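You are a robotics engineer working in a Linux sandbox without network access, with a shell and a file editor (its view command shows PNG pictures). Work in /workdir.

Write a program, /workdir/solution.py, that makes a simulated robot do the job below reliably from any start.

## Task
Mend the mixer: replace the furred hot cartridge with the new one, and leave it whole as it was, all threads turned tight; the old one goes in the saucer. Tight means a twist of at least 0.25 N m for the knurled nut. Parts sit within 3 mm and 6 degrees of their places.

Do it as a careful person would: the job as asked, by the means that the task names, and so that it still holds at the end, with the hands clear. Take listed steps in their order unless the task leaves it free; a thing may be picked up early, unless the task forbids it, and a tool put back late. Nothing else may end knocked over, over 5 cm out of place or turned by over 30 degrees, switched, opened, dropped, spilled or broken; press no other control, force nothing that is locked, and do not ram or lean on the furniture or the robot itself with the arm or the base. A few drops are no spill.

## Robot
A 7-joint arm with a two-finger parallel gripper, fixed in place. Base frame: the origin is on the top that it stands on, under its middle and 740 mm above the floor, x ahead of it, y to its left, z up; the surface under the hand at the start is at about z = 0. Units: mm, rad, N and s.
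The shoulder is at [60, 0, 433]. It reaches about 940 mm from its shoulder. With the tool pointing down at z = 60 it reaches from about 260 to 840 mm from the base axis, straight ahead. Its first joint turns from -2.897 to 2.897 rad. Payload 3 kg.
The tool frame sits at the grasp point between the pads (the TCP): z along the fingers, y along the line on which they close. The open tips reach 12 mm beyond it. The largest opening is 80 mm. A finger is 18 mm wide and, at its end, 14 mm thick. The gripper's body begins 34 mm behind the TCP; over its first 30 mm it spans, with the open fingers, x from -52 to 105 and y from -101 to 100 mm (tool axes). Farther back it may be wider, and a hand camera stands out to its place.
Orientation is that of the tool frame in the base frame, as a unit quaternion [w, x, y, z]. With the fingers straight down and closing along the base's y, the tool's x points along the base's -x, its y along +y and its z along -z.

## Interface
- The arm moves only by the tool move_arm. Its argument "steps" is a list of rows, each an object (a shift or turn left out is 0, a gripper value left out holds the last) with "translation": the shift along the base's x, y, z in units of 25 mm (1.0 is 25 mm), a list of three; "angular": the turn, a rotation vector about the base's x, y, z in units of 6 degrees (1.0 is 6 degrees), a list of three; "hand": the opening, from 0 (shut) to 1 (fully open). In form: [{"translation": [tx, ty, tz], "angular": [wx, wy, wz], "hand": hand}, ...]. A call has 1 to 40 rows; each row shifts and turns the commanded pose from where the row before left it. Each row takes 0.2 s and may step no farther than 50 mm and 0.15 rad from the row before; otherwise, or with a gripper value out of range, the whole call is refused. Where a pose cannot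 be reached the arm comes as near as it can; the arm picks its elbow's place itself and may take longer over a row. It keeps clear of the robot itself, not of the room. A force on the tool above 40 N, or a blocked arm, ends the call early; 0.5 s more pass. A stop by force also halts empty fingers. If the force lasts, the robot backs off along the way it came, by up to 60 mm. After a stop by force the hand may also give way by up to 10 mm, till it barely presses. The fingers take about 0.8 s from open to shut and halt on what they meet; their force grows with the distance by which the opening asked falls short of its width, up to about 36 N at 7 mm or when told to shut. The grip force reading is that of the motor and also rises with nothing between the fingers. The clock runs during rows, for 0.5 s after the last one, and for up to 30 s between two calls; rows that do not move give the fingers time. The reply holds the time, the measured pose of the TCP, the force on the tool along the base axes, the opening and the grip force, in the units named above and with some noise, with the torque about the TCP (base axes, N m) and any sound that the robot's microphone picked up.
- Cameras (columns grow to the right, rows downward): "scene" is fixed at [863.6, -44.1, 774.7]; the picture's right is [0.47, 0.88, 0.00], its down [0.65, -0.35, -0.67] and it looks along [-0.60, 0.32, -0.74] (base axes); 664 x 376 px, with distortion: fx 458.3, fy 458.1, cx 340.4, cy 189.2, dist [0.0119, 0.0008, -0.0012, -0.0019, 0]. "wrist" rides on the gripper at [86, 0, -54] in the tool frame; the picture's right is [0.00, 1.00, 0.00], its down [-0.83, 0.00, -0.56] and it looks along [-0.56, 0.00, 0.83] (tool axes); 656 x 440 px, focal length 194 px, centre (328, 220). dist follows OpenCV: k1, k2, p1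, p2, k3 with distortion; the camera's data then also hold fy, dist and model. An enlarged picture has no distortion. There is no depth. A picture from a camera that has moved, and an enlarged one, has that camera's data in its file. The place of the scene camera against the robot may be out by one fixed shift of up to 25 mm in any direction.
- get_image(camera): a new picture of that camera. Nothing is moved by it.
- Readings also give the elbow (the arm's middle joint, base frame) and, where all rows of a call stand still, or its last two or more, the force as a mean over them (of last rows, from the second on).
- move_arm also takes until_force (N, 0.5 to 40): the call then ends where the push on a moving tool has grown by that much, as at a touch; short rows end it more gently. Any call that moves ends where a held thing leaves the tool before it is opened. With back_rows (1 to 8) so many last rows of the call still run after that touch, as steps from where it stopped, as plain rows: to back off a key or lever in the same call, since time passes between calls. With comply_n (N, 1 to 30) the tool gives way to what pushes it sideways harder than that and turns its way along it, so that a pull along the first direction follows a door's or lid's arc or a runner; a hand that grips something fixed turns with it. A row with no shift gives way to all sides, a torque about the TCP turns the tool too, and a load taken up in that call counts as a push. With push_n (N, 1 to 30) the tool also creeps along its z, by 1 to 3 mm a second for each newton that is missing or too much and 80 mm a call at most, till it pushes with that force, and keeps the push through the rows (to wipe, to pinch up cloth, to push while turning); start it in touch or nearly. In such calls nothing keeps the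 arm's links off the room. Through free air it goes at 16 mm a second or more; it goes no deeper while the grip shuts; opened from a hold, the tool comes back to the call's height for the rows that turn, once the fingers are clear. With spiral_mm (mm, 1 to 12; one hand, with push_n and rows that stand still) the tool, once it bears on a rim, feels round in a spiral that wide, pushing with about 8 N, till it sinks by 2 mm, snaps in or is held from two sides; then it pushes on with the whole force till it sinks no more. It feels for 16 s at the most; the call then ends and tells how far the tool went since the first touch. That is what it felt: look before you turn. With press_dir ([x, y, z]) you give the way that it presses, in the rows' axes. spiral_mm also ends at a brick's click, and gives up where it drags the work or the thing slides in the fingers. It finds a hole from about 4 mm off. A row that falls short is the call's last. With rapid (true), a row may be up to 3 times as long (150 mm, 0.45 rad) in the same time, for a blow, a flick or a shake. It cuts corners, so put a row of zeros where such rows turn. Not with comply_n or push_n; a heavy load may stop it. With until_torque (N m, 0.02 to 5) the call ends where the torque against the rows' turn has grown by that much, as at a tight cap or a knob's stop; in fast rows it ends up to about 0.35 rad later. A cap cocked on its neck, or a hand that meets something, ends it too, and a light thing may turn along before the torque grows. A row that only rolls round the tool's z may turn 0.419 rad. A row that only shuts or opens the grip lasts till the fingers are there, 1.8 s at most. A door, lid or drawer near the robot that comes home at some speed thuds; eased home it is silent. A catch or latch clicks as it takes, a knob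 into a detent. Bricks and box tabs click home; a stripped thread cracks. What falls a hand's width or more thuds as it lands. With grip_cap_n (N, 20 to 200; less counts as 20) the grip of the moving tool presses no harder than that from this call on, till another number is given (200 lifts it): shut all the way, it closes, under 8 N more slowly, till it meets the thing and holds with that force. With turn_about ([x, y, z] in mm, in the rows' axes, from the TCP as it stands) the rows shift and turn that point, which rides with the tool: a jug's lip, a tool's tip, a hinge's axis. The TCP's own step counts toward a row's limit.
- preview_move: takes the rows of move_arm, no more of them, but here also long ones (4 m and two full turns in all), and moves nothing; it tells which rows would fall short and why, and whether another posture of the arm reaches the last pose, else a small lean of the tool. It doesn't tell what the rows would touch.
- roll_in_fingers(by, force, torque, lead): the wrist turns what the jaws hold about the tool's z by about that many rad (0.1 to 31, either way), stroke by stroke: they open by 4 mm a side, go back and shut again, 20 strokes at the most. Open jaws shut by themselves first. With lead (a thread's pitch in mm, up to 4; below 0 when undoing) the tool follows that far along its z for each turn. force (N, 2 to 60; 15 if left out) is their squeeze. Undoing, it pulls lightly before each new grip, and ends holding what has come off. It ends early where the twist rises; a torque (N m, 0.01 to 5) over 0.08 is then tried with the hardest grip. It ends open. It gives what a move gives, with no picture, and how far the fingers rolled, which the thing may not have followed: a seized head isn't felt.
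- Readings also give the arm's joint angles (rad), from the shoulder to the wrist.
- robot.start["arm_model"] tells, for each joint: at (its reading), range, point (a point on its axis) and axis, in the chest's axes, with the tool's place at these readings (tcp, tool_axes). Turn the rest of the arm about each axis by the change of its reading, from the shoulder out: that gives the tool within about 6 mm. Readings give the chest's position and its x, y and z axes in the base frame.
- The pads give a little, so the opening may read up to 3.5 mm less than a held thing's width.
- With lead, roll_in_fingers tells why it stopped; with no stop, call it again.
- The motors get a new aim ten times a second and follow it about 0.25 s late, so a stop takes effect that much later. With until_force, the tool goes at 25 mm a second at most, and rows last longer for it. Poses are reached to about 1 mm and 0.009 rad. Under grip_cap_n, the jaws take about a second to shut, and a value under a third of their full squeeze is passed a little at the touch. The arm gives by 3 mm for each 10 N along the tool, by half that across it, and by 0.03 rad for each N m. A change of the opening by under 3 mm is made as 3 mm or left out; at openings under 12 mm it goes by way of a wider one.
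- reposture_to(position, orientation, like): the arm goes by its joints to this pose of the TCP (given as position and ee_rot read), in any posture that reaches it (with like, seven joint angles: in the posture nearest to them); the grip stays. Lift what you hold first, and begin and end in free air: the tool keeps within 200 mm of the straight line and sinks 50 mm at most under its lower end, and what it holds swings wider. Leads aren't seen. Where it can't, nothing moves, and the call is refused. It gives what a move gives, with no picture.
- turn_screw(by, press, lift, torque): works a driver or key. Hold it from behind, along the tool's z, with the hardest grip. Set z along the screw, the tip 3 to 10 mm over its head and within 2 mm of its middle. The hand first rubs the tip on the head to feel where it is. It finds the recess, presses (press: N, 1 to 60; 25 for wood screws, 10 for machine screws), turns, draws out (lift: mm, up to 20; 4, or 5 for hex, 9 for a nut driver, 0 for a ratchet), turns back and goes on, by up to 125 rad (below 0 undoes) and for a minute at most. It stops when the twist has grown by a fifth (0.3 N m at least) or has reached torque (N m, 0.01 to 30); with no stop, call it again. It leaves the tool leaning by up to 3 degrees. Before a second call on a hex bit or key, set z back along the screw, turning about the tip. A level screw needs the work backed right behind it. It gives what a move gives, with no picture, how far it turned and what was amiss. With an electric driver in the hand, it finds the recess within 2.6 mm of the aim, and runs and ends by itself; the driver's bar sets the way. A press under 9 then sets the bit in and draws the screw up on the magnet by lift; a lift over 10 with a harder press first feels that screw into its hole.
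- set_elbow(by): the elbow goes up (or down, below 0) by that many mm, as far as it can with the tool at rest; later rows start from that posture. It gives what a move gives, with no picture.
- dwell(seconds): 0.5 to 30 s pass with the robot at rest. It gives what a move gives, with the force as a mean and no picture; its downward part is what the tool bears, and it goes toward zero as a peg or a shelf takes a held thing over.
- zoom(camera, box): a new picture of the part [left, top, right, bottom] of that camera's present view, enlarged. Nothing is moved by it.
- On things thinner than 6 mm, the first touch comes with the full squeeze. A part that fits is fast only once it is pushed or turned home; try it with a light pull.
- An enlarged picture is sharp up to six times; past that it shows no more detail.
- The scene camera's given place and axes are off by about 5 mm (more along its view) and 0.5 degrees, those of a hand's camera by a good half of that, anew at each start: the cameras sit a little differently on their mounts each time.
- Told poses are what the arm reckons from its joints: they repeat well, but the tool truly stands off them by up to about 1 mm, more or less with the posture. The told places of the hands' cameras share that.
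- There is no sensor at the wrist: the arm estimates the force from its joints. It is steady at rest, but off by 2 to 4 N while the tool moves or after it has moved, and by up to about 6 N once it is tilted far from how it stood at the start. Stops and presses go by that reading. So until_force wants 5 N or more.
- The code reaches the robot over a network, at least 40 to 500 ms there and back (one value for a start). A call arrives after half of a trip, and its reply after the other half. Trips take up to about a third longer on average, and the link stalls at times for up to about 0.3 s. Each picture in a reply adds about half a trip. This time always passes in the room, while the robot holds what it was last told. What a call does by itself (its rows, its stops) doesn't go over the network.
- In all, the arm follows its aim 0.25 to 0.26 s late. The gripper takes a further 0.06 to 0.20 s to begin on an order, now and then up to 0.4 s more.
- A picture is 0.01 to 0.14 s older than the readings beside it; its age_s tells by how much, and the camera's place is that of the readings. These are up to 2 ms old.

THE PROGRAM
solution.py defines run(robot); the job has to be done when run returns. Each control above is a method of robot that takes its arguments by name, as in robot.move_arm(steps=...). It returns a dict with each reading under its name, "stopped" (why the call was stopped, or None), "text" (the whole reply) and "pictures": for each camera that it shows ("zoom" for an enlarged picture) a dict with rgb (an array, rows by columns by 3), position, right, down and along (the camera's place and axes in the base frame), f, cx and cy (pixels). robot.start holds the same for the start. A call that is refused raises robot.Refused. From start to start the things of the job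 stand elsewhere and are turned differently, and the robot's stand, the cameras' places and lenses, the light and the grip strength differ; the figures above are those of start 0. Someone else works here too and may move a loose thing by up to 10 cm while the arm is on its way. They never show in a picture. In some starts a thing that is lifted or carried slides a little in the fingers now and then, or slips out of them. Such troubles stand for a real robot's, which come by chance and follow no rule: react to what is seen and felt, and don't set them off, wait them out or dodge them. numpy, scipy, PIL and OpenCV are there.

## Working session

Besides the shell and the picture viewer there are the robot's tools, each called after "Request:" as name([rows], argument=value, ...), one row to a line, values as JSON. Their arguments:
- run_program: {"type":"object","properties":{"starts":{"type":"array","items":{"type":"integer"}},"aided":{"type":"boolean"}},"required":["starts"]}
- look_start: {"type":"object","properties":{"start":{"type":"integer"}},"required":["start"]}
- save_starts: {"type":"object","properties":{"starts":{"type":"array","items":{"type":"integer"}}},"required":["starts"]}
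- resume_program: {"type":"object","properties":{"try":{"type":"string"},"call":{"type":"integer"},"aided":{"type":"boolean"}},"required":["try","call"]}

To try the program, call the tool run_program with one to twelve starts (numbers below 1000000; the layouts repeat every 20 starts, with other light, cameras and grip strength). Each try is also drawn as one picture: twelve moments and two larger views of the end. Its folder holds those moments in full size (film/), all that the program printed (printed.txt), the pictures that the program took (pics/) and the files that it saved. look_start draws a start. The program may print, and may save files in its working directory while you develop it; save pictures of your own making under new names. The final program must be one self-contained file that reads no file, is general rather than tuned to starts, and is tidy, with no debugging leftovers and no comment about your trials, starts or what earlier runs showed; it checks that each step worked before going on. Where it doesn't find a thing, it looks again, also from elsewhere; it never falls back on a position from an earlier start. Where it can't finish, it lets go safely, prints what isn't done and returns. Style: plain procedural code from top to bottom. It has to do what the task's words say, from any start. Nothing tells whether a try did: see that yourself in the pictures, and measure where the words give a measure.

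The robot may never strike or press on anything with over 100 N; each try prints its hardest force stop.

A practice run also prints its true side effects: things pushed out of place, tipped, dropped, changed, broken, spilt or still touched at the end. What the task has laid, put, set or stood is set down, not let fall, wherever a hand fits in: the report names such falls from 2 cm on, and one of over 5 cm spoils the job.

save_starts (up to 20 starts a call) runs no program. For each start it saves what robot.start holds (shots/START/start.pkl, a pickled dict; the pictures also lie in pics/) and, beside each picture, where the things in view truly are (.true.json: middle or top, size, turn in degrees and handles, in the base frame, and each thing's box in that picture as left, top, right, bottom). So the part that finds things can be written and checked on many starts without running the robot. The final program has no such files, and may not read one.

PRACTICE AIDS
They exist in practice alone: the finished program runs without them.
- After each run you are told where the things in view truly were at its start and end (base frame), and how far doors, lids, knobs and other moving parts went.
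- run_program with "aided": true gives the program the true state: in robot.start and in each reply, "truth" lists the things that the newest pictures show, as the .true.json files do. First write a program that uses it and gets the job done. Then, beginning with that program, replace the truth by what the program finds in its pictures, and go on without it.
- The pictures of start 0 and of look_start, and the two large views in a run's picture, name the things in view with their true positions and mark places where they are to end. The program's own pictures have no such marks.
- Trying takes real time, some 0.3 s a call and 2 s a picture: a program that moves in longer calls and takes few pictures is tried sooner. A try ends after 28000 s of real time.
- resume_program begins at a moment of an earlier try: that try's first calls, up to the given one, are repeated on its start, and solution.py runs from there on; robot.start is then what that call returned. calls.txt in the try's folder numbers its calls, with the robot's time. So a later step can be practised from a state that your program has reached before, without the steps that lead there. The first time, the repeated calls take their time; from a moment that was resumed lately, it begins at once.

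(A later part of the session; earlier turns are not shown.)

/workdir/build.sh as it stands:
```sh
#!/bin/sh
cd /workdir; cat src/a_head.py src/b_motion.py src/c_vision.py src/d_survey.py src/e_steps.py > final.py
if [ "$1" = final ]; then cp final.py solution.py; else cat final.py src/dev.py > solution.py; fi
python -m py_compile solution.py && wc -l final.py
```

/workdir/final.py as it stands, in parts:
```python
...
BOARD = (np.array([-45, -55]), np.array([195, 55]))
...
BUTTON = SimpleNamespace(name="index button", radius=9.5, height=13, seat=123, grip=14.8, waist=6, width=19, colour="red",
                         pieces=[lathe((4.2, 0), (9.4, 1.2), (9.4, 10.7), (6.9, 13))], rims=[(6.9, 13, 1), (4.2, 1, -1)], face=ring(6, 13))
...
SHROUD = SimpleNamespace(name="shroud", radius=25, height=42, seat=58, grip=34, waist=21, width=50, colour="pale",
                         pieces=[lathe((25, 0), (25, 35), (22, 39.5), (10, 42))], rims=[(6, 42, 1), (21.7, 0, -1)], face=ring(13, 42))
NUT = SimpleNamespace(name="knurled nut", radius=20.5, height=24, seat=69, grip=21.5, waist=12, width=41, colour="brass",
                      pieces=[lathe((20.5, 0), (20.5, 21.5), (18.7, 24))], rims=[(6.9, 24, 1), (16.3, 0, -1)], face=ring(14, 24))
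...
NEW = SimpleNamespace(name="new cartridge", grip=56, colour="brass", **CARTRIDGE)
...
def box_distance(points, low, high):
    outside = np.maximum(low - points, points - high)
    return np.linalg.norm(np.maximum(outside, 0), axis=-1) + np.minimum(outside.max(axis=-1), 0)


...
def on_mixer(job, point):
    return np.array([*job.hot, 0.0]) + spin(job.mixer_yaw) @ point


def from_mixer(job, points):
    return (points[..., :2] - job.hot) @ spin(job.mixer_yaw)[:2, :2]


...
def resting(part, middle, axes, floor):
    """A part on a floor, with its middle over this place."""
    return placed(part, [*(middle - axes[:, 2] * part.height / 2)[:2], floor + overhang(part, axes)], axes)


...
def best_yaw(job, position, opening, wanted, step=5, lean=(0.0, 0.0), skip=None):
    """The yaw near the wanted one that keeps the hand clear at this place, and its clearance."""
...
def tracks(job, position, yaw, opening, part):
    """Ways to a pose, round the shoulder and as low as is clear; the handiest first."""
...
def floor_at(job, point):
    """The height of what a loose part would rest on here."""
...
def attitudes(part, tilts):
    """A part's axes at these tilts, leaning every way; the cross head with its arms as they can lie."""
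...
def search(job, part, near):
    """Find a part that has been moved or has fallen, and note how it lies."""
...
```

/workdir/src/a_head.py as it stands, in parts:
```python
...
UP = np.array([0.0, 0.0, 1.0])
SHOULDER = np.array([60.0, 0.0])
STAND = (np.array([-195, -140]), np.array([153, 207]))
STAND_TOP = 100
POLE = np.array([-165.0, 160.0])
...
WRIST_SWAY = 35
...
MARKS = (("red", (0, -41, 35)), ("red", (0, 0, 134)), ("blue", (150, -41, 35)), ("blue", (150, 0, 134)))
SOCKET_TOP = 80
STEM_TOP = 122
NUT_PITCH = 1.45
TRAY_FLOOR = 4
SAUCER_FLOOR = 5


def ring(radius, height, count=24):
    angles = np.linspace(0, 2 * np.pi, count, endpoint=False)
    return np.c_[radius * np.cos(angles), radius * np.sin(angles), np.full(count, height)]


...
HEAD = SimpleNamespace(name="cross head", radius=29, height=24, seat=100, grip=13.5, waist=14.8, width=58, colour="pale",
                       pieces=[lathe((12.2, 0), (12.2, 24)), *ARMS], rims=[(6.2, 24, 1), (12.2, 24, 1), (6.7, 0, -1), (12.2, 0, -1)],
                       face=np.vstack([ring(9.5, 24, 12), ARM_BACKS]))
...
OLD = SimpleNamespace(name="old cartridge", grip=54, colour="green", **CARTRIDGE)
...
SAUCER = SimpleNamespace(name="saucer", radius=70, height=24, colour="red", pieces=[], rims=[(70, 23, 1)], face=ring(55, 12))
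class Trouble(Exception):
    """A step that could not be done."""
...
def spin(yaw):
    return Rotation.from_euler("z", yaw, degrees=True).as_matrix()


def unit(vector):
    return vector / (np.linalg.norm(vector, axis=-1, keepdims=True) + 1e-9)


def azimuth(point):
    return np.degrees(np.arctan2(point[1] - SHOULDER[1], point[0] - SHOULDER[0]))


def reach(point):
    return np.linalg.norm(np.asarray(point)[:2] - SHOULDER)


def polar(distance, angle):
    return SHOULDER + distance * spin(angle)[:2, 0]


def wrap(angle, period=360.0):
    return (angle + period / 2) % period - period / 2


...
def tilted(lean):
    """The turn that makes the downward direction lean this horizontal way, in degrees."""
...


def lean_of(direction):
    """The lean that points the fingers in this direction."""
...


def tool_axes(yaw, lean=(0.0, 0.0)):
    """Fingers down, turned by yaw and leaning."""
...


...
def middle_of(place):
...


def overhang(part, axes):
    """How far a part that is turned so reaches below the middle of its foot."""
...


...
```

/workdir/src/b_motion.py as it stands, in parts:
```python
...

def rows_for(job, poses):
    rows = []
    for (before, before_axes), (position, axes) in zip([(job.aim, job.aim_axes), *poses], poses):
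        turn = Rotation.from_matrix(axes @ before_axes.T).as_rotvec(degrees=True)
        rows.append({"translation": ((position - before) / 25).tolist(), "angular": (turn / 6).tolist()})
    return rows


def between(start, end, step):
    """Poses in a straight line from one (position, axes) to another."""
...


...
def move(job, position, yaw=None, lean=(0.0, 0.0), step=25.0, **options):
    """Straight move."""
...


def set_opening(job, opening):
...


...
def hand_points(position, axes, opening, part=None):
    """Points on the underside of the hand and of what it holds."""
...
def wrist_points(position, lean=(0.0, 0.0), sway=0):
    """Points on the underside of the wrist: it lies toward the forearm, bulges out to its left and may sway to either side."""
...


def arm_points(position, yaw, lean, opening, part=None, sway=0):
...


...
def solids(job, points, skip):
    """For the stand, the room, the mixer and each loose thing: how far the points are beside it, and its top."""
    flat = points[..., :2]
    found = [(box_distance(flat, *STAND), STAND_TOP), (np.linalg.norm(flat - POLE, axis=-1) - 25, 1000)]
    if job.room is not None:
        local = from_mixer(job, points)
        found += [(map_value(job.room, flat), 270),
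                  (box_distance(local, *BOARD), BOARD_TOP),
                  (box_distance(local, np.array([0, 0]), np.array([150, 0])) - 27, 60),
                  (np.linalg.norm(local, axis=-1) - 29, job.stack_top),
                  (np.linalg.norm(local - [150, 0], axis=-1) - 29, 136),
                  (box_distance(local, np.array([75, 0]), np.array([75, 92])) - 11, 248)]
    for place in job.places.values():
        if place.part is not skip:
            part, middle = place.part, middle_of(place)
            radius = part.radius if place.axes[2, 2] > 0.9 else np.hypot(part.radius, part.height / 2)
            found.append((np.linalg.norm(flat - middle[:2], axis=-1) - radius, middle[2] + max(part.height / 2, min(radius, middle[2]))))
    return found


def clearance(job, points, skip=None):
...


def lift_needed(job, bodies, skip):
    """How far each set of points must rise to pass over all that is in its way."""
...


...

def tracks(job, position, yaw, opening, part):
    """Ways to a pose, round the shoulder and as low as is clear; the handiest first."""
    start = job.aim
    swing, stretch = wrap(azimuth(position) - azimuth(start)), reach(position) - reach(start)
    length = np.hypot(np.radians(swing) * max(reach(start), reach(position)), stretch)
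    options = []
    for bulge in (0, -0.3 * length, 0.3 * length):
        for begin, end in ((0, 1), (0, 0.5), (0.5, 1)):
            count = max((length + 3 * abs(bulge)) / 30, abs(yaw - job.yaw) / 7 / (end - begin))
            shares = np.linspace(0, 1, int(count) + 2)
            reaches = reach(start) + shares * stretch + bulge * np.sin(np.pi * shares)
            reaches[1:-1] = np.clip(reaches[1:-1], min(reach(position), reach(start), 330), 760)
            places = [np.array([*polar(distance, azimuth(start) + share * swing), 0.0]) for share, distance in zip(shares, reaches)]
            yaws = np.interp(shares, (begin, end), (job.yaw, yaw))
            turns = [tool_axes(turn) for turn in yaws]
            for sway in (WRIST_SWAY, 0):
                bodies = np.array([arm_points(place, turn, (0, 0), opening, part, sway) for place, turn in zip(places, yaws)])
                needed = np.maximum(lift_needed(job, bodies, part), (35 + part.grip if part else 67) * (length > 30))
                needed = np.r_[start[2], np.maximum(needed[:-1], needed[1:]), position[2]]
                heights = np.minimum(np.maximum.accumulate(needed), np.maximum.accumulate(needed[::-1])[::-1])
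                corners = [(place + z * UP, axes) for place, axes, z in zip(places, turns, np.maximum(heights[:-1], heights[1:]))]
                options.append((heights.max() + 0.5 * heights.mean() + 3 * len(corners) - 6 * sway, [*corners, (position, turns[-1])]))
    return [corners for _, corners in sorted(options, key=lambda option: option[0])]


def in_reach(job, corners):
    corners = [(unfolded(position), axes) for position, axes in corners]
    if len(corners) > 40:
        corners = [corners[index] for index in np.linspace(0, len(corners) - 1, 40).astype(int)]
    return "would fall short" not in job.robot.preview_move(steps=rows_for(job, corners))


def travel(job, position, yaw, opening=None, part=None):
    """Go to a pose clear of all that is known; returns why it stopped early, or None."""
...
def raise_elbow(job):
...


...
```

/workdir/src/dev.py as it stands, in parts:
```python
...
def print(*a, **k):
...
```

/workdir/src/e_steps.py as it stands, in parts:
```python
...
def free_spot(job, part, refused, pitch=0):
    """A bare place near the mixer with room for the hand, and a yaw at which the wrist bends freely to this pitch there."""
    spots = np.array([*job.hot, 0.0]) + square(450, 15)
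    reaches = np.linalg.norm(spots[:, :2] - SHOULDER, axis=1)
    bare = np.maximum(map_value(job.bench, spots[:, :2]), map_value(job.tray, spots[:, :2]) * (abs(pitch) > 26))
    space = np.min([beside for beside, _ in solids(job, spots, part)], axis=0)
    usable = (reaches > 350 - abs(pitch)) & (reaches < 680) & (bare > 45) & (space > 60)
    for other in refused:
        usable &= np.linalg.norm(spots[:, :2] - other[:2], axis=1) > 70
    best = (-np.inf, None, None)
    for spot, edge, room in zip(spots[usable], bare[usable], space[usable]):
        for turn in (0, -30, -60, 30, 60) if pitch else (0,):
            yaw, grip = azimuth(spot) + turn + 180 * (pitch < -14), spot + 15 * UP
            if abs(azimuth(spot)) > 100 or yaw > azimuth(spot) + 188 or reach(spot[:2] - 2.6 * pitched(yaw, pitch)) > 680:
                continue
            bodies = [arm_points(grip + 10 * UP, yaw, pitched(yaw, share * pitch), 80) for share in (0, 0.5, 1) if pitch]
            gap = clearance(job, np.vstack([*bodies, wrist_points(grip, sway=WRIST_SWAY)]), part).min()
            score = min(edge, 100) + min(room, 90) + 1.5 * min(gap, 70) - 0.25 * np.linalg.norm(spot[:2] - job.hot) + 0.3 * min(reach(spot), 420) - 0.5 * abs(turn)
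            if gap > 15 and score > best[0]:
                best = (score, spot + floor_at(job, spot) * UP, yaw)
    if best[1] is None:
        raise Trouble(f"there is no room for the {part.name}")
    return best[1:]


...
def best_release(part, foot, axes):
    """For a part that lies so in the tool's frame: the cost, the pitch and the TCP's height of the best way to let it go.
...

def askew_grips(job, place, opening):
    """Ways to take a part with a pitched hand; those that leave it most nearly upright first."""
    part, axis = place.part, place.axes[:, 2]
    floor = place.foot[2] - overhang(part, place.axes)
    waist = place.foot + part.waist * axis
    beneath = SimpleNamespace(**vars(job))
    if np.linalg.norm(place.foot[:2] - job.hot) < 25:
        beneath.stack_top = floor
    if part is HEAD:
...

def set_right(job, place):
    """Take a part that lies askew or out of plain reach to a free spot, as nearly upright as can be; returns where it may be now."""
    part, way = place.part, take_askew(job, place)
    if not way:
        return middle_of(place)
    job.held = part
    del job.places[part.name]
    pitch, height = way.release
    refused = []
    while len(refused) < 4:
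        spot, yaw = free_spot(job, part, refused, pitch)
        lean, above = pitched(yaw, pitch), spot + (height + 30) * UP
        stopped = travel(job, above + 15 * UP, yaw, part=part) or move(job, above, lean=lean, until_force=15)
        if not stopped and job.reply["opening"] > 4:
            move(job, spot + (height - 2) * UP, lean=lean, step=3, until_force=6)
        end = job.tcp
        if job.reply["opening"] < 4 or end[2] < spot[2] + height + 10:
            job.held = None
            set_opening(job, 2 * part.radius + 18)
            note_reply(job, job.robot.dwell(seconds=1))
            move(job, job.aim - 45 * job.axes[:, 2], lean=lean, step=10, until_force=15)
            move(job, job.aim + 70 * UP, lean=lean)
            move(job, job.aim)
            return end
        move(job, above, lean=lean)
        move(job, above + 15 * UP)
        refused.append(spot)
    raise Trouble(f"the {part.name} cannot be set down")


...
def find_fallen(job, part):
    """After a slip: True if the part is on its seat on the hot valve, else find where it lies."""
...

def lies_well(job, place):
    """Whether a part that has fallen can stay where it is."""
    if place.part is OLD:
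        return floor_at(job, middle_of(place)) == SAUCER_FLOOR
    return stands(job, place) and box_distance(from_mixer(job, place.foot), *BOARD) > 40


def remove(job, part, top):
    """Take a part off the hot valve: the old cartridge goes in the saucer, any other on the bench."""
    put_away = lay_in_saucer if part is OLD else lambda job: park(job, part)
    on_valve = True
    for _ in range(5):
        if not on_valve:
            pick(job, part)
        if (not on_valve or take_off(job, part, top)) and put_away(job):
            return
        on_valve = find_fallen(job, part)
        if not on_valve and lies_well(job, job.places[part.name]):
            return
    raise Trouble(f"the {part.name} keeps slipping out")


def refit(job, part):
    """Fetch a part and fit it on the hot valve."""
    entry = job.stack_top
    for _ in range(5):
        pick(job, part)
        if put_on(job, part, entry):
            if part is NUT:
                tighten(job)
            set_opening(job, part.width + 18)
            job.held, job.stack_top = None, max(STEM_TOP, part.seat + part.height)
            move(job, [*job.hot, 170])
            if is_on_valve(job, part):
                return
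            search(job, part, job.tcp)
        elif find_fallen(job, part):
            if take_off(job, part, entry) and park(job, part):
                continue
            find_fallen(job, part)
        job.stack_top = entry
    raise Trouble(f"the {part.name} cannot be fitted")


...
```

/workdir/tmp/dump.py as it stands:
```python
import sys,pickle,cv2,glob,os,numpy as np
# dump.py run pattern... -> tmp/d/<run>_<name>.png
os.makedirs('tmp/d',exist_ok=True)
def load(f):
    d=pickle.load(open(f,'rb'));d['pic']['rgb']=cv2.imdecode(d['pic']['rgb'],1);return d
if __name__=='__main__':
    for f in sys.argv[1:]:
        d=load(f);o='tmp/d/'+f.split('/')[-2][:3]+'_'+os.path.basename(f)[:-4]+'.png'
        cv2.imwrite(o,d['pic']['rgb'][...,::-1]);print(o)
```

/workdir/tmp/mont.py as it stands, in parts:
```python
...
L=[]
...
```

```bash
cd /workdir && sed -n '/undone/,$p' runs/041_start246/log.txt | grep -v "inspect\|sightings\|preview" | cut -c1-260 | head -50; cat runs/041_start246/printed.txt | cut -c1-200
```

```text
245 undone 1120.0
    #156 246 take_off move p[477.9, 97.3, 103.9] o40.2 F[0.6, 2.0, -2.7] Tz-0.07 q[0.1, 0.5, 0.1, 2.6, -0.3, 0.1, -0.5] 
    #157 248 take_off move p[477.4, 97.3, 158.7] o40.2 F[-2.6, 2.1, -1.6] Tz-0.06 q[0.0, 0.3, 0.2, 2.6, -0.2, 0.3, -0.5] 
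248 spot knurled nut [628. -67.   0.] 0
    #159 254 park move p[625.2, -65.6, 105.9] o0.0 F[-2.5, 1.6, -0.6] Tz0.08 q[-0.0, 0.6, -0.1, 2.1, 0.1, 0.4, 0.1] ['heard: thud', 'stopped in row 22: the held thing left the tool; the commanded pose is']
254 SLIP knurled nut [625. -66. 106.]
    #160 256 find_fallen dwel p[625.1, -65.7, 105.9] o0.0 F[-2.6, 2.0, -0.3] Tz0.08 q[-0.0, 0.6, -0.1, 2.1, 0.1, 0.4, 0.1] 
259 suspects knurled nut [[628.0, 2.0, 12.0]]
280 pose 0.77 mid [628.3   1.5  12. ] axis [ 0.  0. -1.] knurled nut [628.3   1.5  24. ] yaw -0 up -1.0 true [629.0, 2.0, 12.0] yaw -69.0 tilt 180
280 SEARCH knurled nut [628.3   1.5  24. ] yaw -0 up -1.0 true [629.0, 2.0, 12.0] yaw -69.0 tilt 180
290 suspects knurled nut [[627.0, 2.0, 12.0]]
311 pose 0.75 mid [628.1   1.9  12. ] axis [-0.  0. -1.] knurled nut [628.1   1.9  24. ] yaw -0 up -1.0 true [629.0, 2.0, 12.0] yaw -69.0 tilt 180
311 SEARCH knurled nut [628.1   1.9  24. ] yaw -0 up -1.0 true [629.0, 2.0, 12.0] yaw -69.0 tilt 180
311 grips knurled nut [628.1   1.9  24. ] yaw -0 up -1.0 true [629.0, 2.0, 12.0] yaw -69.0 tilt 180 9 [(135, [-20.0, 20.0], [665.0, -35.0, 110.0], [58.0, 24.0]), (150, [-24.0, 14.0], [673.0, -24.0, 110.0], [58.0, 24.0]), (75, [7.0, 27.0], [615.0, -49.0, 110.0]
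    #192 328 take_askew move p[665.2, -35.1, 110.0] o63.0 F[-1.6, 1.6, -0.5] Tz0.16 q[-0.6, 0.8, 0.5, 1.9, -0.7, 0.6, -2.0] 
    #194 329 take_askew move p[665.2, -34.7, 109.7] o63.0 F[0.0, 2.0, -2.3] Tz-0.01 q[-0.7, 1.0, 0.7, 1.6, -0.3, 1.1, -2.3] 
    #195 333 take_askew move p[638.1, -7.7, 38.9] o63.0 F[-0.2, 1.7, -0.1] Tz0.08 q[-0.6, 1.1, 0.6, 1.6, -0.4, 1.0, -2.3] ['stopped in row 10: the force on the tool changed by as much as was ask']
    #196 337 take_askew move p[665.1, -34.7, 109.6] o63.0 F[1.1, 1.3, -1.4] Tz0.07 q[-0.7, 1.0, 0.7, 1.6, -0.3, 1.1, -2.3] 
    #197 338 take_askew move p[664.9, -35.8, 109.8] o63.0 F[0.1, 1.9, -1.2] Tz0.05 q[-0.6, 0.8, 0.5, 1.9, -0.6, 0.6, -2.0] 
    #198 340 raise_elbow set_ p[665.5, -34.5, 109.5] o63.0 F[-1.1, 1.8, -1.4] Tz0.05 q[-0.3, 0.7, 0.2, 1.9, -0.3, 0.5, -2.2] ['out of reach, approached as far as the arm can: row 1']
340 RIGHTED knurled nut [628.   2.  12.]
346 suspects knurled nut [[612.0, -51.0, 12.0]]
367 pose 0.79 mid [611.2 -52.1  12. ] axis [-0.  0. -1.] knurled nut [611.2 -52.1  24. ] yaw -0 up -1.0
367 SEARCH knurled nut [611.2 -52.1  24. ] yaw -0 up -1.0
367 grips knurled nut [611.2 -52.1  24. ] yaw -0 up -1.0 51 [(180, [-28.0, 0.0], [706.0, -52.0, 190.0], [58.0, 24.0]), (150, [-12.0, 7.0], [625.0, -60.0, 76.0], [60.0, 25.0]), (180, [-14.0, 0.0], [674.0, -52.0, 265.0], [60.0, 25.0])]
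    #215 385 take_askew move p[703.1, -49.9, 107.1] o63.0 F[-0.2, 0.5, -1.7] Tz-0.16 q[-0.3, 0.8, 0.3, 1.8, -0.4, 0.6, -2.8] 
    #216 386 take_askew move p[707.8, -50.7, 190.2] o63.0 F[0.8, 2.5, -0.2] Tz0.06 q[-0.4, 0.7, 0.4, 1.8, -0.4, 0.7, -3.0] 
    #218 388 take_askew move p[706.9, -51.4, 189.9] o63.0 F[0.5, 1.0, -0.6] Tz0.05 q[-0.3, 1.0, 0.4, 1.2, -0.3, 1.5, -3.1] 
    #219 396 take_askew move p[614.2, -51.5, 17.5] o63.0 F[0.5, 2.5, -2.4] Tz0.17 q[-0.4, 1.0, 0.3, 1.6, -0.4, 1.1, -3.0] 
    #220 398 take_askew move p[614.3, -51.4, 17.5] o40.2 F[0.6, 2.2, -2.3] Tz0.11 q[-0.4, 1.0, 0.3, 1.6, -0.4, 1.1, -3.0] 
    #221 406 take_askew move p[705.9, -51.5, 189.3] o40.2 F[0.1, 1.8, -1.5] Tz0.24 q[-0.3, 1.0, 0.4, 1.2, -0.3, 1.5, -3.1] 
    #222 408 take_askew move p[706.3, -52.0, 189.8] o40.2 F[-0.4, 2.2, -0.9] Tz-0.02 q[-0.4, 0.7, 0.4, 1.8, -0.4, 0.7, -3.0] 
    #223 409 raise_elbow set_ p[706.2, -51.6, 189.5] o40.2 F[-0.6, 0.9, -1.1] Tz-0.01 q[-0.2, 0.6, 0.2, 1.8, -0.2, 0.7, -3.1] ['out of reach, approached as far as the arm can: row 1']
409 spot knurled nut [178. 503.   0.] 0
    #225 417 set_right move p[473.2, 392.3, 306.7] o0.0 F[0.4, 1.9, -1.8] Tz0.09 q[0.4, 0.2, 0.4, 2.1, -0.1, 0.8, -2.0] ['heard: thud', 'stopped in row 23: the held thing left the tool; the commanded pose is']
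    #226 419 set_right move p[473.2, 392.3, 306.6] o59.0 F[0.0, 1.1, -1.5] Tz0.16 q[0.4, 0.2, 0.4, 2.1, -0.1, 0.8, -2.0] 
    #227 420 set_right dwel p[473.2, 392.3, 306.6] o59.0 F[0.0, 1.1, -1.5] Tz0.16 q[0.4, 0.2, 0.4, 2.1, -0.1, 0.8, -2.0] 
    #228 423 set_right move p[472.4, 392.3, 351.8] o59.0 F[-2.2, 0.5, -1.8] Tz0.25 q[0.8, 0.8, 0.3, 1.2, -0.5, 2.2, -1.9] 
    #229 424 set_right move p[472.5, 391.8, 421.6] o59.0 F[-1.4, 1.7, -1.2] Tz0.17 q[0.8, 0.8, 0.3, 1.1, -0.6, 2.3, -1.9] 
    #230 426 set_right move p[472.1, 391.9, 421.2] o59.0 F[-0.9, 2.5, -0.6] Tz-0.03 q[0.4, 0.1, 0.4, 2.0, -0.0, 1.1, -2.0] 
426 RIGHTED knurled nut [473. 392. 307.]
432 suspects knurled nut [[803.0, 353.0, 12.0]]
451 pose 0.79 mid [805.2 351.3  12. ] axis [ 0.  0. -1.] knurled nut [805.2 351.3  24. ] yaw -0 up -1.0 true [806.0, 351.0, 12.0] yaw -103.0 tilt 180
451 SEARCH knurled nut [805.2 351.3  24. ] yaw -0 up -1.0 true [806.0, 351.0, 12.0] yaw -103.0 tilt 180
451 grips knurled nut [805.2 351.3  24. ] yaw -0 up -1.0 true [806.0, 351.0, 12.0] yaw -103.0 tilt 180 23 [(105, [-4.0, 14.0], [809.0, 336.0, 76.0], [60.0, 25.0]), (120, [-7.0, 12.0], [813.0, 338.0, 76.0], [60.0, 25.0]), (-75, [-7.0, 27.0], [813.0, 321.0, 70.0
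    #445 485 take_askew move p[746.8, 321.5, 128.8] o63.0 F[-1.1, 1.2, -0.1] Tz-0.05 q[0.2, 1.1, 0.4, 1.1, -0.4, 0.9, -2.9] 
    #446 486 take_askew move p[781.1, 337.5, 119.9] o63.0 F[-0.7, 0.3, -1.2] Tz-0.06 q[0.3, 1.4, 0.4, 0.6, -0.4, 1.2, -3.1] 
    #448 494 leave move p[781.3, 337.5, 300.1] o63.0 F[-0.7, 1.5, -0.9] Tz-0.18 q[0.3, 1.1, 0.4, 0.7, -0.4, 1.4, -3.1] 
SLIP knurled nut [625. -66. 106.] call 159
SEARCH knurled nut [628.3   1.5  24. ] yaw -0 up -1.0 true [629.0, 2.0, 12.0] yaw -69.0 tilt 180
SEARCH knurled nut [628.1   1.9  24. ] yaw -0 up -1.0 true [629.0, 2.0, 12.0] yaw -69.0 tilt 180
RIGHTED knurled nut
SEARCH knurled nut [611.2 -52.1  24. ] yaw -0 up -1.0
RIGHTED knurled nut
SEARCH knurled nut [805.2 351.3  24. ] yaw -0 up -1.0 true [806.0, 351.0, 12.0] yaw -103.0 tilt 180
Stopped: the knurled nut is out of the hand's reach. Not done: unscrew the knurled nut; put the old cartridge in the saucer; fit the new cartridge; screw the knurled nut tight; fit the shroud; fit the
```

```bash
cd /workdir && cp -r src tmp/src_041 && python - <<'E'
import re
p='src/e_steps.py'; s=open(p).read()
a=s.index("def askew_grips"); b=s.index("def set_right")
s=s[:a]+'''def pinches(place):
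    """How the fingers may close on a part: the line, the middle, the opening, and whether the part keeps its attitude."""
    part, axis = place.part, place.axes[:, 2]
    if part is HEAD:
        closings = [place.axes @ spin(turn)[:, 1] for turn in range(0, 360, 45 if 0.3 < abs(axis[2]) < 0.8 else 90)]
    else:
        closings = [unit(np.cross(axis, np.cross(way, axis))) for way in ring(1, 0, 24) if abs(way @ axis) < 0.6]
    found = [(closing, place.foot + part.waist * axis, min(2 * part.radius + 22, 80), True) for closing in closings]
    body = (np.vstack(part.pieces) - part.height / 2 * UP) @ place.axes.T
    for closing in ring(1, 0, 24):
        low, high = (body @ closing).min(), (body @ closing).max()
        found.append((closing, middle_of(place) + (low + high) / 2 * closing, min(high - low + 12, 80), False))
    return found


def askew_grips(job, place):
    """Ways to take a part with a pitched hand: first those that leave it most nearly upright, last those that only get it free."""
    part = place.part
    floor = place.foot[2] - overhang(part, place.axes)
    beneath = SimpleNamespace(**vars(job))
    if np.linalg.norm(place.foot[:2] - job.hot) < 25:
        beneath.stack_top = floor
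    options = []
    for closing, waist, opening, firm in pinches(place):
        for pitch in (0, -14, 14, -28, 28):
            lean = lean_of(Rotation.from_rotvec(pitch * closing, degrees=True).apply(unit(closing * closing[2] - UP)))
            level = tilted(lean).T @ closing
            yaw = azimuth(waist) + 40 + wrap(np.degrees(np.arctan2(-level[0], level[1])) - azimuth(waist) - 40)
            outward = max(lean @ unit(waist[:2] - SHOULDER), 0) * (reach(waist) < 730)
            tool = tool_axes(yaw, lean)
            grip = waist - max(2, (waist[2] - floor - 17.5) / tool[2, 2]) * tool[:, 2]
            if abs(yaw - azimuth(waist) - 40) > 148 or np.linalg.norm(lean) > 40 or outward > 16 or not within_arm(grip, tool[:, 2]):
                continue
            way = np.array([grip - back * tool[:, 2] for back in range(0, 330, 15)])
            gaps = clearance(beneath, np.array([arm_points(position, yaw, lean, opening) for position in way]), part).min(axis=1)
            free = lift_needed(job, np.array([arm_points(position, yaw, (0, 0), opening, part) for position in way]), part) == 0
            free &= (way[:, 2] > floor + part.height + 45) & (gaps > 20) & within_arm(way, -UP)
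            gap = gaps[:np.argmax(free) + 1].min()
            if free.any() and gap > 3 and hand_points(grip, tool, opening)[:, 2].min() > floor_at(job, waist) + 1:
                cost, *release = best_release(part, tool.T @ (place.foot - grip), tool.T @ place.axes) if firm else (300, 0, max(grip[2] - floor, 15))
                cost += 0.15 * np.linalg.norm(lean) + 1.5 * outward + 0.02 * abs(yaw - azimuth(grip)) - 0.6 * min(gap, 20)
                cost -= 0.5 * min(clearance(job, wrist_points(grip, lean, WRIST_SWAY), part).min(), 20)
                options.append((cost, SimpleNamespace(yaw=yaw, lean=lean, opening=opening, grip=grip, entry=way[np.argmax(free)], release=release)))
    return [way for _, way in sorted(options, key=lambda option: option[0])]


def take_askew(job, place):
    """Lift a part with a pitched hand; returns the way it is held, or None if it is not in the fingers."""
    ways = askew_grips(job, place)
    while ways:
        way = ways[0]
        ways = [other for other in ways if abs(other.yaw - way.yaw) > 25 or np.linalg.norm(other.lean - way.lean) > 10]
        tool = tool_axes(way.yaw, way.lean)
        if travel(job, way.entry, way.yaw, way.opening) or not in_reach(job, between((way.entry, tool), (way.grip, tool), 30)):
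            continue
        stopped = move(job, way.entry, lean=way.lean, until_force=15) or move(job, way.grip, lean=way.lean, step=10, until_force=10)
        touched = np.linalg.norm(job.tcp - way.grip) < 25
        if not stopped:
            set_opening(job, 0)
        move(job, way.entry, lean=way.lean, step=10, until_force=20)
        move(job, way.entry, until_force=20)
        raise_elbow(job)
        if touched:
            return None if stopped or job.reply["opening"] < 4 else way
    raise Trouble(f"the {place.part.name} is out of the hand's reach")


'''+s[b:]
s=s.replace('''            score = min(edge, 100) + min(room, 90) + 1.5 * min(gap, 70) - 0.25 * np.linalg.norm(spot[:2] - job.hot) + 0.3 * min(reach(spot), 420) - 0.5 * abs(turn)
''','''            way = np.linalg.norm(spot[:2] - job.aim[:2]) + np.linalg.norm(spot[:2] - job.hot)
            score = min(edge, 100) + min(room, 90) + 1.5 * min(gap, 70) - 0.125 * way + 0.3 * min(reach(spot), 420) - 0.5 * abs(turn)
''')
s=s.replace('''def lies_well(job, place):
    """Whether a part that has fallen can stay where it is."""
    if place.part is OLD:
        return floor_at(job, middle_of(place)) == SAUCER_FLOOR
''','''def lies_well(job, place, dropped):
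    """Whether a part can stay where it is; the old cartridge is to be set down in the saucer, not dropped into it."""
    if place.part is OLD:
        return floor_at(job, middle_of(place)) == SAUCER_FLOOR and not (dropped and askew_grips(job, place))
''')
s=s.replace('''    on_valve = True
    for _ in range(5):''','''    on_valve = True
    for _ in range(8):''')
s=s.replace('''        on_valve = find_fallen(job, part)
        if not on_valve and lies_well(job, job.places[part.name]):''','''        dropped = job.held is part
        on_valve = find_fallen(job, part)
        if not on_valve and lies_well(job, job.places[part.name], dropped):''')
s=s.replace('''    entry = job.stack_top
    for _ in range(5):''','''    entry = job.stack_top
    for _ in range(8):''')
open(p,'w').write(s)
p='src/b_motion.py'; s=open(p).read()
s=s.replace('''def rows_for(job, poses):''','''def within_arm(positions, fingers):
    """Whether the arm is long enough for these positions of the TCP, with the fingers pointing so."""
    flange = positions - 215 * fingers - [*SHOULDER, SHOULDER_HEIGHT]
    return np.hypot(flange @ fingers, np.linalg.norm(np.cross(flange, fingers), axis=-1) - 88) < 705


def rows_for(job, poses):''')
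s=s.replace('''        if place.part is not skip:
            part, middle = place.part, middle_of(place)
            radius = part.radius if place.axes[2, 2] > 0.9 else np.hypot(part.radius, part.height / 2)
            found.append((np.linalg.norm(flat - middle[:2], axis=-1) - radius, middle[2] + max(part.height / 2, min(radius, middle[2]))))
''','''        if place.part is not skip:
            part, middle = place.part, middle_of(place)
            distance = np.linalg.norm(flat - middle[:2], axis=-1)
            radius = part.radius if place.axes[2, 2] > 0.9 else np.hypot(part.radius, part.height / 2)
            top = np.interp(distance, *SAUCER_BOWL) if part is SAUCER else middle[2] + max(part.height / 2, min(radius, middle[2]))
            found.append((distance - radius, top))
''')
open(p,'w').write(s)
p='src/a_head.py'; s=open(p).read()
s=s.replace("SHOULDER = np.array([60.0, 0.0])\n","SHOULDER = np.array([60.0, 0.0])\nSHOULDER_HEIGHT = 433\n")
s=s.replace("SAUCER_FLOOR = 5\n","SAUCER_FLOOR = 5\nSAUCER_BOWL = ((40, 68), (3, 24))\n")
open(p,'w').write(s)
E
./build.sh; ls runs/041_start241 | grep -i saucer
```

```text
1358 final.py
d182_lay_in_saucer.pkl
d187_is_in_saucer.pkl
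```

```bash
cd /workdir && python tmp/dump.py runs/041_start241/d18[27]*.pkl >/dev/null; ls -t tmp/d | head -2; python tmp/mont.py tmp/m.png 2 1 $(ls -t tmp/d/* | head -2); cat > tmp/t10.py <<'E'
exec(open('/workdir/tmp/v.py').read())
from multiprocessing import Pool
j=pickle.load(open(sys.argv[1],'rb'));job=SimpleNamespace(**j)
parts={p.name:p for p in (BUTTON,HEAD,SHROUD,NUT,OLD,NEW,SAUCER)}
for p in job.places.values():p.part=parts[p.part.name]
job.places={k:v for k,v in job.places.items() if k=='saucer'}
job.stack_top=122
def one(seed):
    r=np.random.default_rng(seed);part=[BUTTON,HEAD,SHROUD,NUT,OLD][seed%5]
    while True:
        loc=np.array([r.uniform(-130,230),r.uniform(-150,150),0]);ax=attitudes(part,[(50,180,50,0) if part is HEAD else (90,) if part is OLD else (90,180)][0][:1+r.integers(2)][-1:])
        ax=ax[r.integers(len(ax))];mid=on_mixer(job,loc);fl=floor_at(job,mid);p=resting(part,mid,ax,fl)
        b=from_mixer(job,p.foot+np.vstack(part.pieces)@ax.T)
        if fl==35 and box_distance(b,np.array([0,0]),np.array([150,0])).min()>24:break
        if fl!=35 and box_distance(b,*BOARD).min()>0:break
    w=askew_grips(job,p)
    firm=[x for x in w if x.opening==min(2*part.radius+22,80) and x.release[0]!=0]
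    return part.name,loc[:2].round().tolist(),round(ax[2,2],1),fl,len(w),len(firm)
with Pool(8) as P:R=P.map(one,range(int(sys.argv[2])))
print('any',np.mean([r[4]>0 for r in R]),'firm',np.mean([r[5]>0 for r in R]))
for r in R:
    if not r[4]:print(r)
E
nproc; time python tmp/t10.py runs/041_start242/job163.pkl 120
```

```text
041_d187_is_in_saucer.png
041_d182_lay_in_saucer.png
2
any 0.7333333333333333 firm 0.5166666666666667
('cross head', [54.0, 135.0], np.float64(0.6), 0, 0, 0)
('shroud', [95.0, 119.0], np.float64(-1.0), 0, 0, 0)
('old cartridge', [103.0, 71.0], np.float64(0.0), 0, 0, 0)
('index button', [119.0, 95.0], np.float64(0.0), 0, 0, 0)
('knurled nut', [120.0, 42.0], np.float64(0.0), 35, 0, 0)
('cross head', [127.0, 94.0], np.float64(0.6), 0, 0, 0)
('index button', [83.0, 85.0], np.float64(0.0), 0, 0, 0)
('knurled nut', [-38.0, 27.0], np.float64(-1.0), 35, 0, 0)
('cross head', [15.0, 55.0], np.float64(0.6), 35, 0, 0)
('shroud', [123.0, -54.0], np.float64(-1.0), 35, 0, 0)
('index button', [151.0, 89.0], np.float64(-1.0), 0, 0, 0)
('knurled nut', [120.0, 46.0], np.float64(-1.0), 35, 0, 0)
('old cartridge', [95.0, 47.0], np.float64(0.0), 35, 0, 0)
('shroud', [-25.0, -49.0], np.float64(0.0), 35, 0, 0)
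('old cartridge', [82.0, 98.0], np.float64(0.0), 0, 0, 0)
('cross head', [5.0, 82.0], np.float64(0.6), 0, 0, 0)
('knurled nut', [72.0, 148.0], np.float64(-1.0), 0, 0, 0)
('knurled nut', [44.0, 104.0], np.float64(0.0), 0, 0, 0)
('old cartridge', [114.0, 86.0], np.float64(0.0), 0, 0, 0)
('index button', [7.0, 67.0], np.float64(0.0), 0, 0, 0)
('old cartridge', [192.0, 6.0], np.float64(0.0), 35, 0, 0)
('shroud', [-10.0, -54.0], np.float64(0.0), 35, 0, 0)
('old cartridge', [134.0, 120.0], np.float64(0.0), 0, 0, 0)
('shroud', [75.0, 85.0], np.float64(-1.0), 0, 0, 0)
('knurled nut', [118.0, 49.0], np.float64(-1.0), 35, 0, 0)
('index button', [4.0, 55.0], np.float64(0.0), 35, 0, 0)
('index button', [65.0, 124.0], np.float64(0.0), 0, 0, 0)
('old cartridge', [90.0, 129.0], np.float64(0.0), 0, 0, 0)
('index button', [171.0, 29.0], np.float64(0.0), 35, 0, 0)
('cross head', [183.0, -41.0], np.float64(0.6), 35, 0, 0)
('knurled nut', [178.0, 40.0], np.float64(0.0), 35, 0, 0)
('old cartridge', [66.0, 102.0], np.float64(0.0), 0, 0, 0)
real	3m8.657s
user	6m9.428s
sys	0m0.396s
```

View /workdir/tmp/m.png

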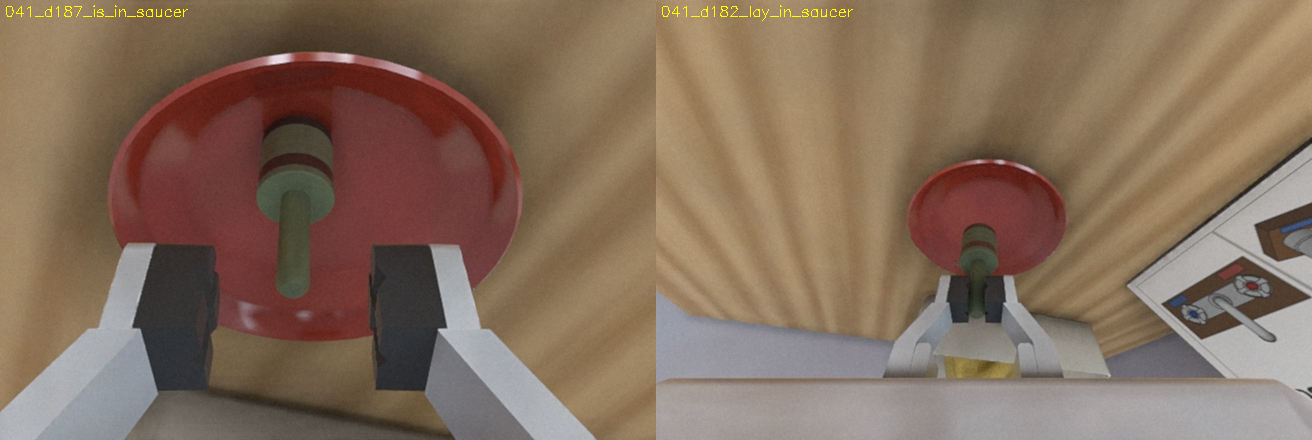

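```bash
cd /workdir && sed -i 's/SAUCER_BOWL = ((40, 68), (3, 24))/SAUCER_BOWL = ((46, 68), (3, 24))/' src/a_head.py && ./build.sh && cat > tmp/t11.py <<'E'
exec(open('/workdir/tmp/v.py').read())
import re
parts={p.name:p for p in (BUTTON,HEAD,SHROUD,NUT,OLD,NEW,SAUCER)}
def ck(run,step):
    m=re.search(r'Done: '+step+r'.* (\d+)\n',open(run+'/log.txt').read())
    if not m:return None
    job=SimpleNamespace(**pickle.load(open(f'{run}/job{int(m.group(1)):03d}.pkl','rb')))
    for p in job.places.values():p.part=parts[p.part.name]
    return job
if __name__=='__main__':
  for run in sorted(glob.glob('/workdir/runs/03[56]_start2[01]*'),key=lambda r:r[-3:]):
    job=ck(run,'unscrew')
    if not job:continue
    job.stack_top=80;job.aim=np.array([*job.hot,150.]);job.yaw=job.mixer_yaw
    s=job.places['saucer'].foot
    outward = np.array([*unit(s[:2] - SHOULDER), 0.0]);spot = s - outward * np.clip(reach(s) - 750, 0, 24)
    yaw,_=best_yaw(job,spot+59*UP,27,azimuth(spot),skip=SAUCER)
    above = np.array([*polar(min(reach(spot), 740), azimuth(spot)), 105])
    c=tracks(job,above,yaw,9,OLD)[0]
    print(run[-3:],'saucer',from_mixer(job,s).round(),round(reach(s)),'yaw',round(yaw-job.mixer_yaw),'zmax',round(max(p[2] for p,_ in c)),[tuple(from_mixer(job,p).round().astype(int).tolist()) for p,_ in c[::4]],{k[:3]+k[-2:]:from_mixer(job,v.foot).round().astype(int).tolist() for k,v in job.places.items() if k!='saucer'})
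E
python tmp/t11.py
```

```text
1358 final.py
200 saucer [287. 153.] 629 yaw 56 zmax 318 [(0, 0), (70, 63), (157, 114), (259, 148)] {'newge': [-147, -119], 'indon': [363, -157], 'croad': [420, 48], 'shrud': [307, -240], 'knuut': [420, -72]}
201 saucer [370. -57.] 813 yaw -9 zmax 318 [(0, 0), (109, -17), (217, -34), (299, -47)] {'newge': [-113, 252], 'indon': [-69, -144], 'croad': [11, 128], 'shrud': [87, -256], 'knuut': [-103, -76]}
202 saucer [270. 200.] 749 yaw 49 zmax 318 [(0, 0), (79, 73), (168, 138), (265, 193)] {'newge': [-187, -72], 'indon': [167, -234], 'croad': [68, -151], 'shrud': [-413, 94], 'knuut': [236, -143]}
203 saucer [347.  92.] 822 yaw 34 zmax 318 [(0, 0), (96, 29), (198, 44), (279, 46)] {'newge': [-178, -99], 'indon': [37, -146], 'croad': [127, -254], 'shrud': [3, -242], 'knuut': [250, -267]}
204 saucer [ 322. -115.] 812 yaw -5 zmax 250 [(0, 0), (3, -19), (30, -38), (95, -60), (194, -90)] {'newge': [-175, 157], 'indon': [-129, -51], 'croad': [44, -266], 'shrud': [-52, -145], 'knuut': [-126, -248]}
205 saucer [361.  38.] 749 yaw 37 zmax 250 [(0, 0), (17, -28), (39, -46), (74, -48), (129, -34), (206, -9), (301, 20)] {'newge': [-179, -99], 'indon': [155, -238], 'croad': [-10, -142], 'shrud': [254, -260], 'knuut': [77, -119]}
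206 saucer [315. 100.] 755 yaw 10 zmax 318 [(0, 0), (111, 29), (220, 65), (300, 97)] {'newge': [-213, 194], 'indon': [-22, 155], 'croad': [-39, -161], 'shrud': [-71, 238], 'knuut': [122, -199]}
207 saucer [331. 108.] 650 yaw 18 zmax 318 [(0, 0), (110, 36), (221, 72), (331, 108)] {'newge': [-179, 194], 'indon': [364, -171], 'croad': [-20, 195], 'shrud': [252, -126], 'knuut': [140, -176]}
208 saucer [234. 273.] 856 yaw 51 zmax 318 [(0, 0), (71, 82), (143, 164)] {'newge': [-251, -9], 'indon': [-46, -142], 'croad': [55, -140], 'shrud': [-115, 93], 'knuut': [-34, 134]}
209 saucer [219. 329.] 708 yaw 62 zmax 318 [(0, 0), (53, 99), (114, 194), (182, 285)] {'newge': [-198, -54], 'indon': [335, 205], 'croad': [-107, 88], 'shrud': [403, 144], 'knuut': [290, -79]}
210 saucer [294. 111.] 758 yaw 23 zmax 318 [(0, 0), (111, 43), (222, 85)] {'newge': [-203, 110], 'indon': [-30, 159], 'croad': [-11, -159], 'shrud': [-53, 244], 'knuut': [254, -234]}
211 saucer [308.  90.] 728 yaw 30 zmax 318 [(0, 0), (97, 41), (200, 71), (308, 90)] {'newge': [-172, -70], 'indon': [113, -266], 'croad': [15, -147], 'shrud': [221, -276], 'knuut': [331, -211]}
212 saucer [369. -78.] 803 yaw 3 zmax 250 [(0, 0), (3, -17), (23, -31), (71, -43), (149, -54), (251, -70)] {'newge': [-170, 89], 'indon': [44, -265], 'croad': [-31, -148], 'shrud': [-56, -281], 'knuut': [144, -296]}
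213 saucer [326.  23.] 806 yaw 16 zmax 318 [(0, 0), (104, 10), (209, 9)] {'newge': [-223, 90], 'indon': [-99, -113], 'croad': [-5, -148], 'shrud': [75, -258], 'knuut': [-41, -242]}
214 saucer [236. 281.] 803 yaw 56 zmax 318 [(0, 0), (68, 87), (142, 170), (201, 229)] {'newge': [-188, -85], 'indon': [168, -233], 'croad': [69, -150], 'shrud': [344, -150], 'knuut': [-478, 21]}
215 saucer [287. 147.] 635 yaw 64 zmax 318 [(0, 0), (70, 61), (157, 110), (259, 142)] {'newge': [-142, -162], 'indon': [370, -175], 'croad': [427, 53], 'shrud': [395, -82], 'knuut': [297, -24]}
216 saucer [281. -73.] 766 yaw -2 zmax 318 [(0, 0), (114, -26), (228, -60)] {'newge': [-172, 160], 'indon': [1, -128], 'croad': [-95, -12], 'shrud': [5, -262], 'knuut': [-97, -154]}
217 saucer [323.  56.] 753 yaw 32 zmax 318 [(0, 0), (97, 32), (202, 49), (313, 49)] {'newge': [-202, -51], 'indon': [128, -254], 'croad': [36, -146], 'shrud': [224, -286], 'knuut': [37, -252]}
218 saucer [194. 307.] 679 yaw 75 zmax 276 [(0, 0), (35, 94), (86, 185), (155, 268)] {'newge': [-192, -116], 'indon': [-138, 51], 'croad': [338, 215], 'shrud': [-413, 8], 'knuut': [286, -29]}
219 saucer [298. 124.] 648 yaw 37 zmax 318 [(0, 0), (91, 54), (191, 96), (298, 124)] {'newge': [-233, 12], 'indon': [411, -29], 'croad': [-346, 248], 'shrud': [302, -198], 'knuut': [189, -182]}
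```

```bash
cd /workdir && python - <<'E'
p='src/b_motion.py'; s=open(p).read()
a=s.index("def tracks("); b=s.index("def in_reach")
s=s[:a]+'''def routes(job, position, part):
    """Ways over the bench, as reaches and azimuths: round the shoulder, bulging in or out, and with a load also round the spout."""
    start = np.array([reach(job.aim), azimuth(job.aim)])
    end = np.array([reach(position), start[1] + wrap(azimuth(position) - start[1])])
    length = np.linalg.norm(position[:2] - job.aim[:2])
    shares = np.linspace(0, 1, 9)[:, None]
    found = [start + shares * (end - start) + np.sin(np.pi * shares) * [bulge * length, 0] for bulge in (0, -0.3, 0.3)]
    for detour in DETOURS if part and length > 150 else ():
        turns = sorted((on_mixer(job, (*turn, 0)) for turn in detour), key=lambda turn: np.linalg.norm(turn[:2] - job.aim[:2]))
        found.append(np.array([start, *[(reach(turn), azimuth(turn)) for turn in turns], end]))
    for route in found:
        route[1:-1, 0] = np.clip(route[1:-1, 0], min(start[0], end[0], 330), 760)
    return found


def tracks(job, position, yaw, opening, part):
    """Ways to a pose, each as low as is clear; the handiest first."""
    options = []
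    for route in routes(job, position, part):
        legs = np.diff(route, axis=0)
        lengths = np.r_[0, np.cumsum(np.hypot(legs[:, 0], np.radians(legs[:, 1]) * np.maximum(route[1:, 0], route[:-1, 0])))]
        for begin, end in ((0, 1), (0, 0.5), (0.5, 1)):
            shares = np.linspace(0, 1, int(max(lengths[-1] / 30, abs(yaw - job.yaw) / 7 / (end - begin))) + 2)
            places = [np.array([*polar(*(np.interp(share * lengths[-1], lengths, values) for values in route.T)), 0.0]) for share in shares]
            yaws = np.interp(shares, (begin, end), (job.yaw, yaw))
            turns = [tool_axes(turn) for turn in yaws]
            for sway in (WRIST_SWAY, 0):
                bodies = np.array([arm_points(place, turn, (0, 0), opening, part, sway) for place, turn in zip(places, yaws)])
                needed = np.maximum(lift_needed(job, bodies, part), (35 + part.grip if part else 67) * (lengths[-1] > 30))
                needed = np.r_[job.aim[2], np.maximum(needed[:-1], needed[1:]), position[2]]
                heights = np.minimum(np.maximum.accumulate(needed), np.maximum.accumulate(needed[::-1])[::-1])
                corners = [(place + z * UP, axes) for place, axes, z in zip(places, turns, np.maximum(heights[:-1], heights[1:]))]
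                options.append((heights.max() + 0.5 * heights.mean() + 3 * len(corners) - 6 * sway, [*corners, (position, turns[-1])]))
    return [corners for _, corners in sorted(options, key=lambda option: option[0])]


'''+s[b:]
open(p,'w').write(s)
p='src/a_head.py'; s=open(p).read()
s=s.replace("SOCKET_TOP = 80\n","DETOURS = (((-5, -135), (150, -135)), ((-20, -85), (150, -85)), ((-20, 235), (150, 235)), ((-20, 185), (150, 185)))\nSOCKET_TOP = 80\n")
open(p,'w').write(s)
E
./build.sh; cat > tmp/t12.py <<'E'
exec(open('/workdir/tmp/t11.py').read().split("if __name__")[0])
for run in sorted(glob.glob('/workdir/runs/03[56]_start2[01]*'),key=lambda r:r[-3:]):
    job=ck(run,'unscrew')
    if not job:continue
    out=[];all_=dict(job.places);t=time.time()
    for part,top in ((BUTTON,124),(HEAD,122),(SHROUD,122),(NUT,122),(OLD,80)):
        order=[BUTTON,HEAD,SHROUD,NUT,OLD];job.places={k:v for k,v in all_.items() if v.part in (SAUCER,NEW) or [p.name for p in order].index(k)<[p.name for p in order].index(part.name)}
        job.stack_top=top;job.aim=np.array([*job.hot,top+16+part.grip]);job.yaw=job.mixer_yaw+42*(part is NUT)
        if part is OLD:
            s=job.places['saucer'].foot
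            outward = np.array([*unit(s[:2] - SHOULDER), 0.0]);spot = s - outward * np.clip(reach(s) - 750, 0, 24)
            yaw,_=best_yaw(job,spot+59*UP,27,azimuth(spot),skip=SAUCER)
            above = np.array([*polar(min(reach(spot), 740), azimuth(spot)), 105])
        else:
            spot,yaw=free_spot(job,part,[]);yaw,_=best_yaw(job,spot+part.grip*UP,part.width+22,yaw);above=spot+(part.grip+25)*UP
        c=tracks(job,above,yaw,part.width,part)[0]
        out.append(f"{part.name[-6:]} {from_mixer(job,spot).round().astype(int)} z{max(p[2] for p,_ in c)-part.grip:.0f} n{len(c)}")
    print(run[-3:],round(reach(job.hot)),round(azimuth(job.hot)),round(job.mixer_yaw-azimuth(job.hot)),' | '.join(out))
E
python tmp/t12.py
```

```text
1370 final.py
200 375 51 -80 button [ 364 -156] z215 n17 | s head [421  48] z236 n20 | shroud [ 308 -240] z216 n16 | ed nut [420 -73] z208 n18 | tridge [287 153] z176 n20
201 438 66 8 button [ -69 -144] z140 n12 | s head [ 11 128] z138 n12 | shroud [ 149 -254] z138 n13 | ed nut [-103  -76] z138 n11 | tridge [347 -54] z96 n18
202 428 30 -59 button [ 166 -234] z140 n16 | s head [  68 -151] z138 n11 | shroud [-414   94] z138 n19 | ed nut [ 235 -143] z138 n15 | tridge [270 200] z96 n25
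203 497 40 -48 button [  36 -146] z140 n11 | s head [ 127 -255] z138 n13 | shroud [   4 -242] z138 n11 | ed nut [ 250 -267] z138 n16 | tridge [327  78] z96 n20
204 489 85 -5 button [-128  -51] z140 n7 | s head [  44 -266] z138 n13 | shroud [ -52 -145] z138 n8 | ed nut [-126 -249] z138 n13 | tridge [ 298 -112] z96 n16
205 475 45 -60 button [ 155 -239] z140 n16 | s head [ -10 -142] z138 n10 | shroud [ 254 -259] z138 n18 | ed nut [  78 -119] z138 n8 | tridge [361  38] z96 n22
206 429 13 -5 button [-23 155] z140 n8 | s head [ -39 -161] z138 n9 | shroud [-71 238] z138 n13 | ed nut [ 122 -200] z138 n15 | tridge [310  99] z96 n22
207 302 69 -17 button [ 364 -171] z203 n19 | s head [-20 195] z216 n9 | shroud [ 252 -126] z184 n15 | ed nut [ 139 -177] z196 n13 | tridge [331 108] z164 n23
208 496 25 -52 button [ -46 -141] z140 n9 | s head [  55 -140] z138 n12 | shroud [-115   93] z138 n13 | ed nut [-35 134] z138 n11 | tridge [219 255] z176 n17
209 317 32 -70 button [375 178] z215 n23 | s head [-107   88] z138 n17 | shroud [402 143] z196 n24 | ed nut [290 -78] z208 n26 | tridge [219 329] z176 n20
210 443 69 -24 button [-31 159] z215 n10 | s head [ -11 -159] z138 n9 | shroud [-52 244] z138 n12 | ed nut [ 254 -234] z138 n15 | tridge [287 108] z96 n22
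211 423 -10 -40 button [ 113 -266] z140 n13 | s head [  15 -148] z138 n11 | shroud [ 220 -276] z138 n15 | ed nut [ 331 -211] z138 n20 | tridge [308  90] z96 n22
212 448 32 -15 button [  43 -265] z140 n13 | s head [ -30 -148] z138 n8 | shroud [ -56 -281] z138 n12 | ed nut [ 143 -296] z138 n15 | tridge [345 -79] z96 n18
213 492 72 -25 button [-100 -113] z140 n8 | s head [  -6 -148] z138 n10 | shroud [  75 -258] z138 n13 | ed nut [ -41 -243] z138 n12 | tridge [303  16] z96 n19
214 439 31 -61 button [ 167 -233] z140 n16 | s head [  69 -151] z138 n11 | shroud [ 344 -149] z138 n19 | ed nut [-478   21] z138 n20 | tridge [223 262] z152 n26
215 425 55 -91 button [ 370 -175] z215 n17 | s head [427  53] z216 n23 | shroud [395 -82] z196 n20 | ed nut [297 -24] z138 n17 | tridge [287 147] z96 n21
216 480 21 2 button [   4 -262] z140 n12 | s head [   4 -262] z138 n12 | shroud [   4 -262] z138 n12 | ed nut [ -97 -154] z138 n12 | tridge [265 -71] z96 n17
217 467 40 -48 button [ 128 -254] z140 n13 | s head [  36 -146] z138 n11 | shroud [ 224 -286] z138 n16 | ed nut [  37 -252] z138 n12 | tridge [321  54] z96 n21
218 350 48 -93 button [-138   52] z140 n20 | s head [338 214] z216 n21 | shroud [-414    8] z138 n23 | ed nut [287 -30] z230 n24 | tridge [194 307] z176 n24
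219 344 35 -50 button [412 -29] z215 n19 | s head [-346  249] z138 n17 | shroud [ 302 -199] z196 n15 | ed nut [ 189 -182] z196 n12 | tridge [298 124] z176 n18
```

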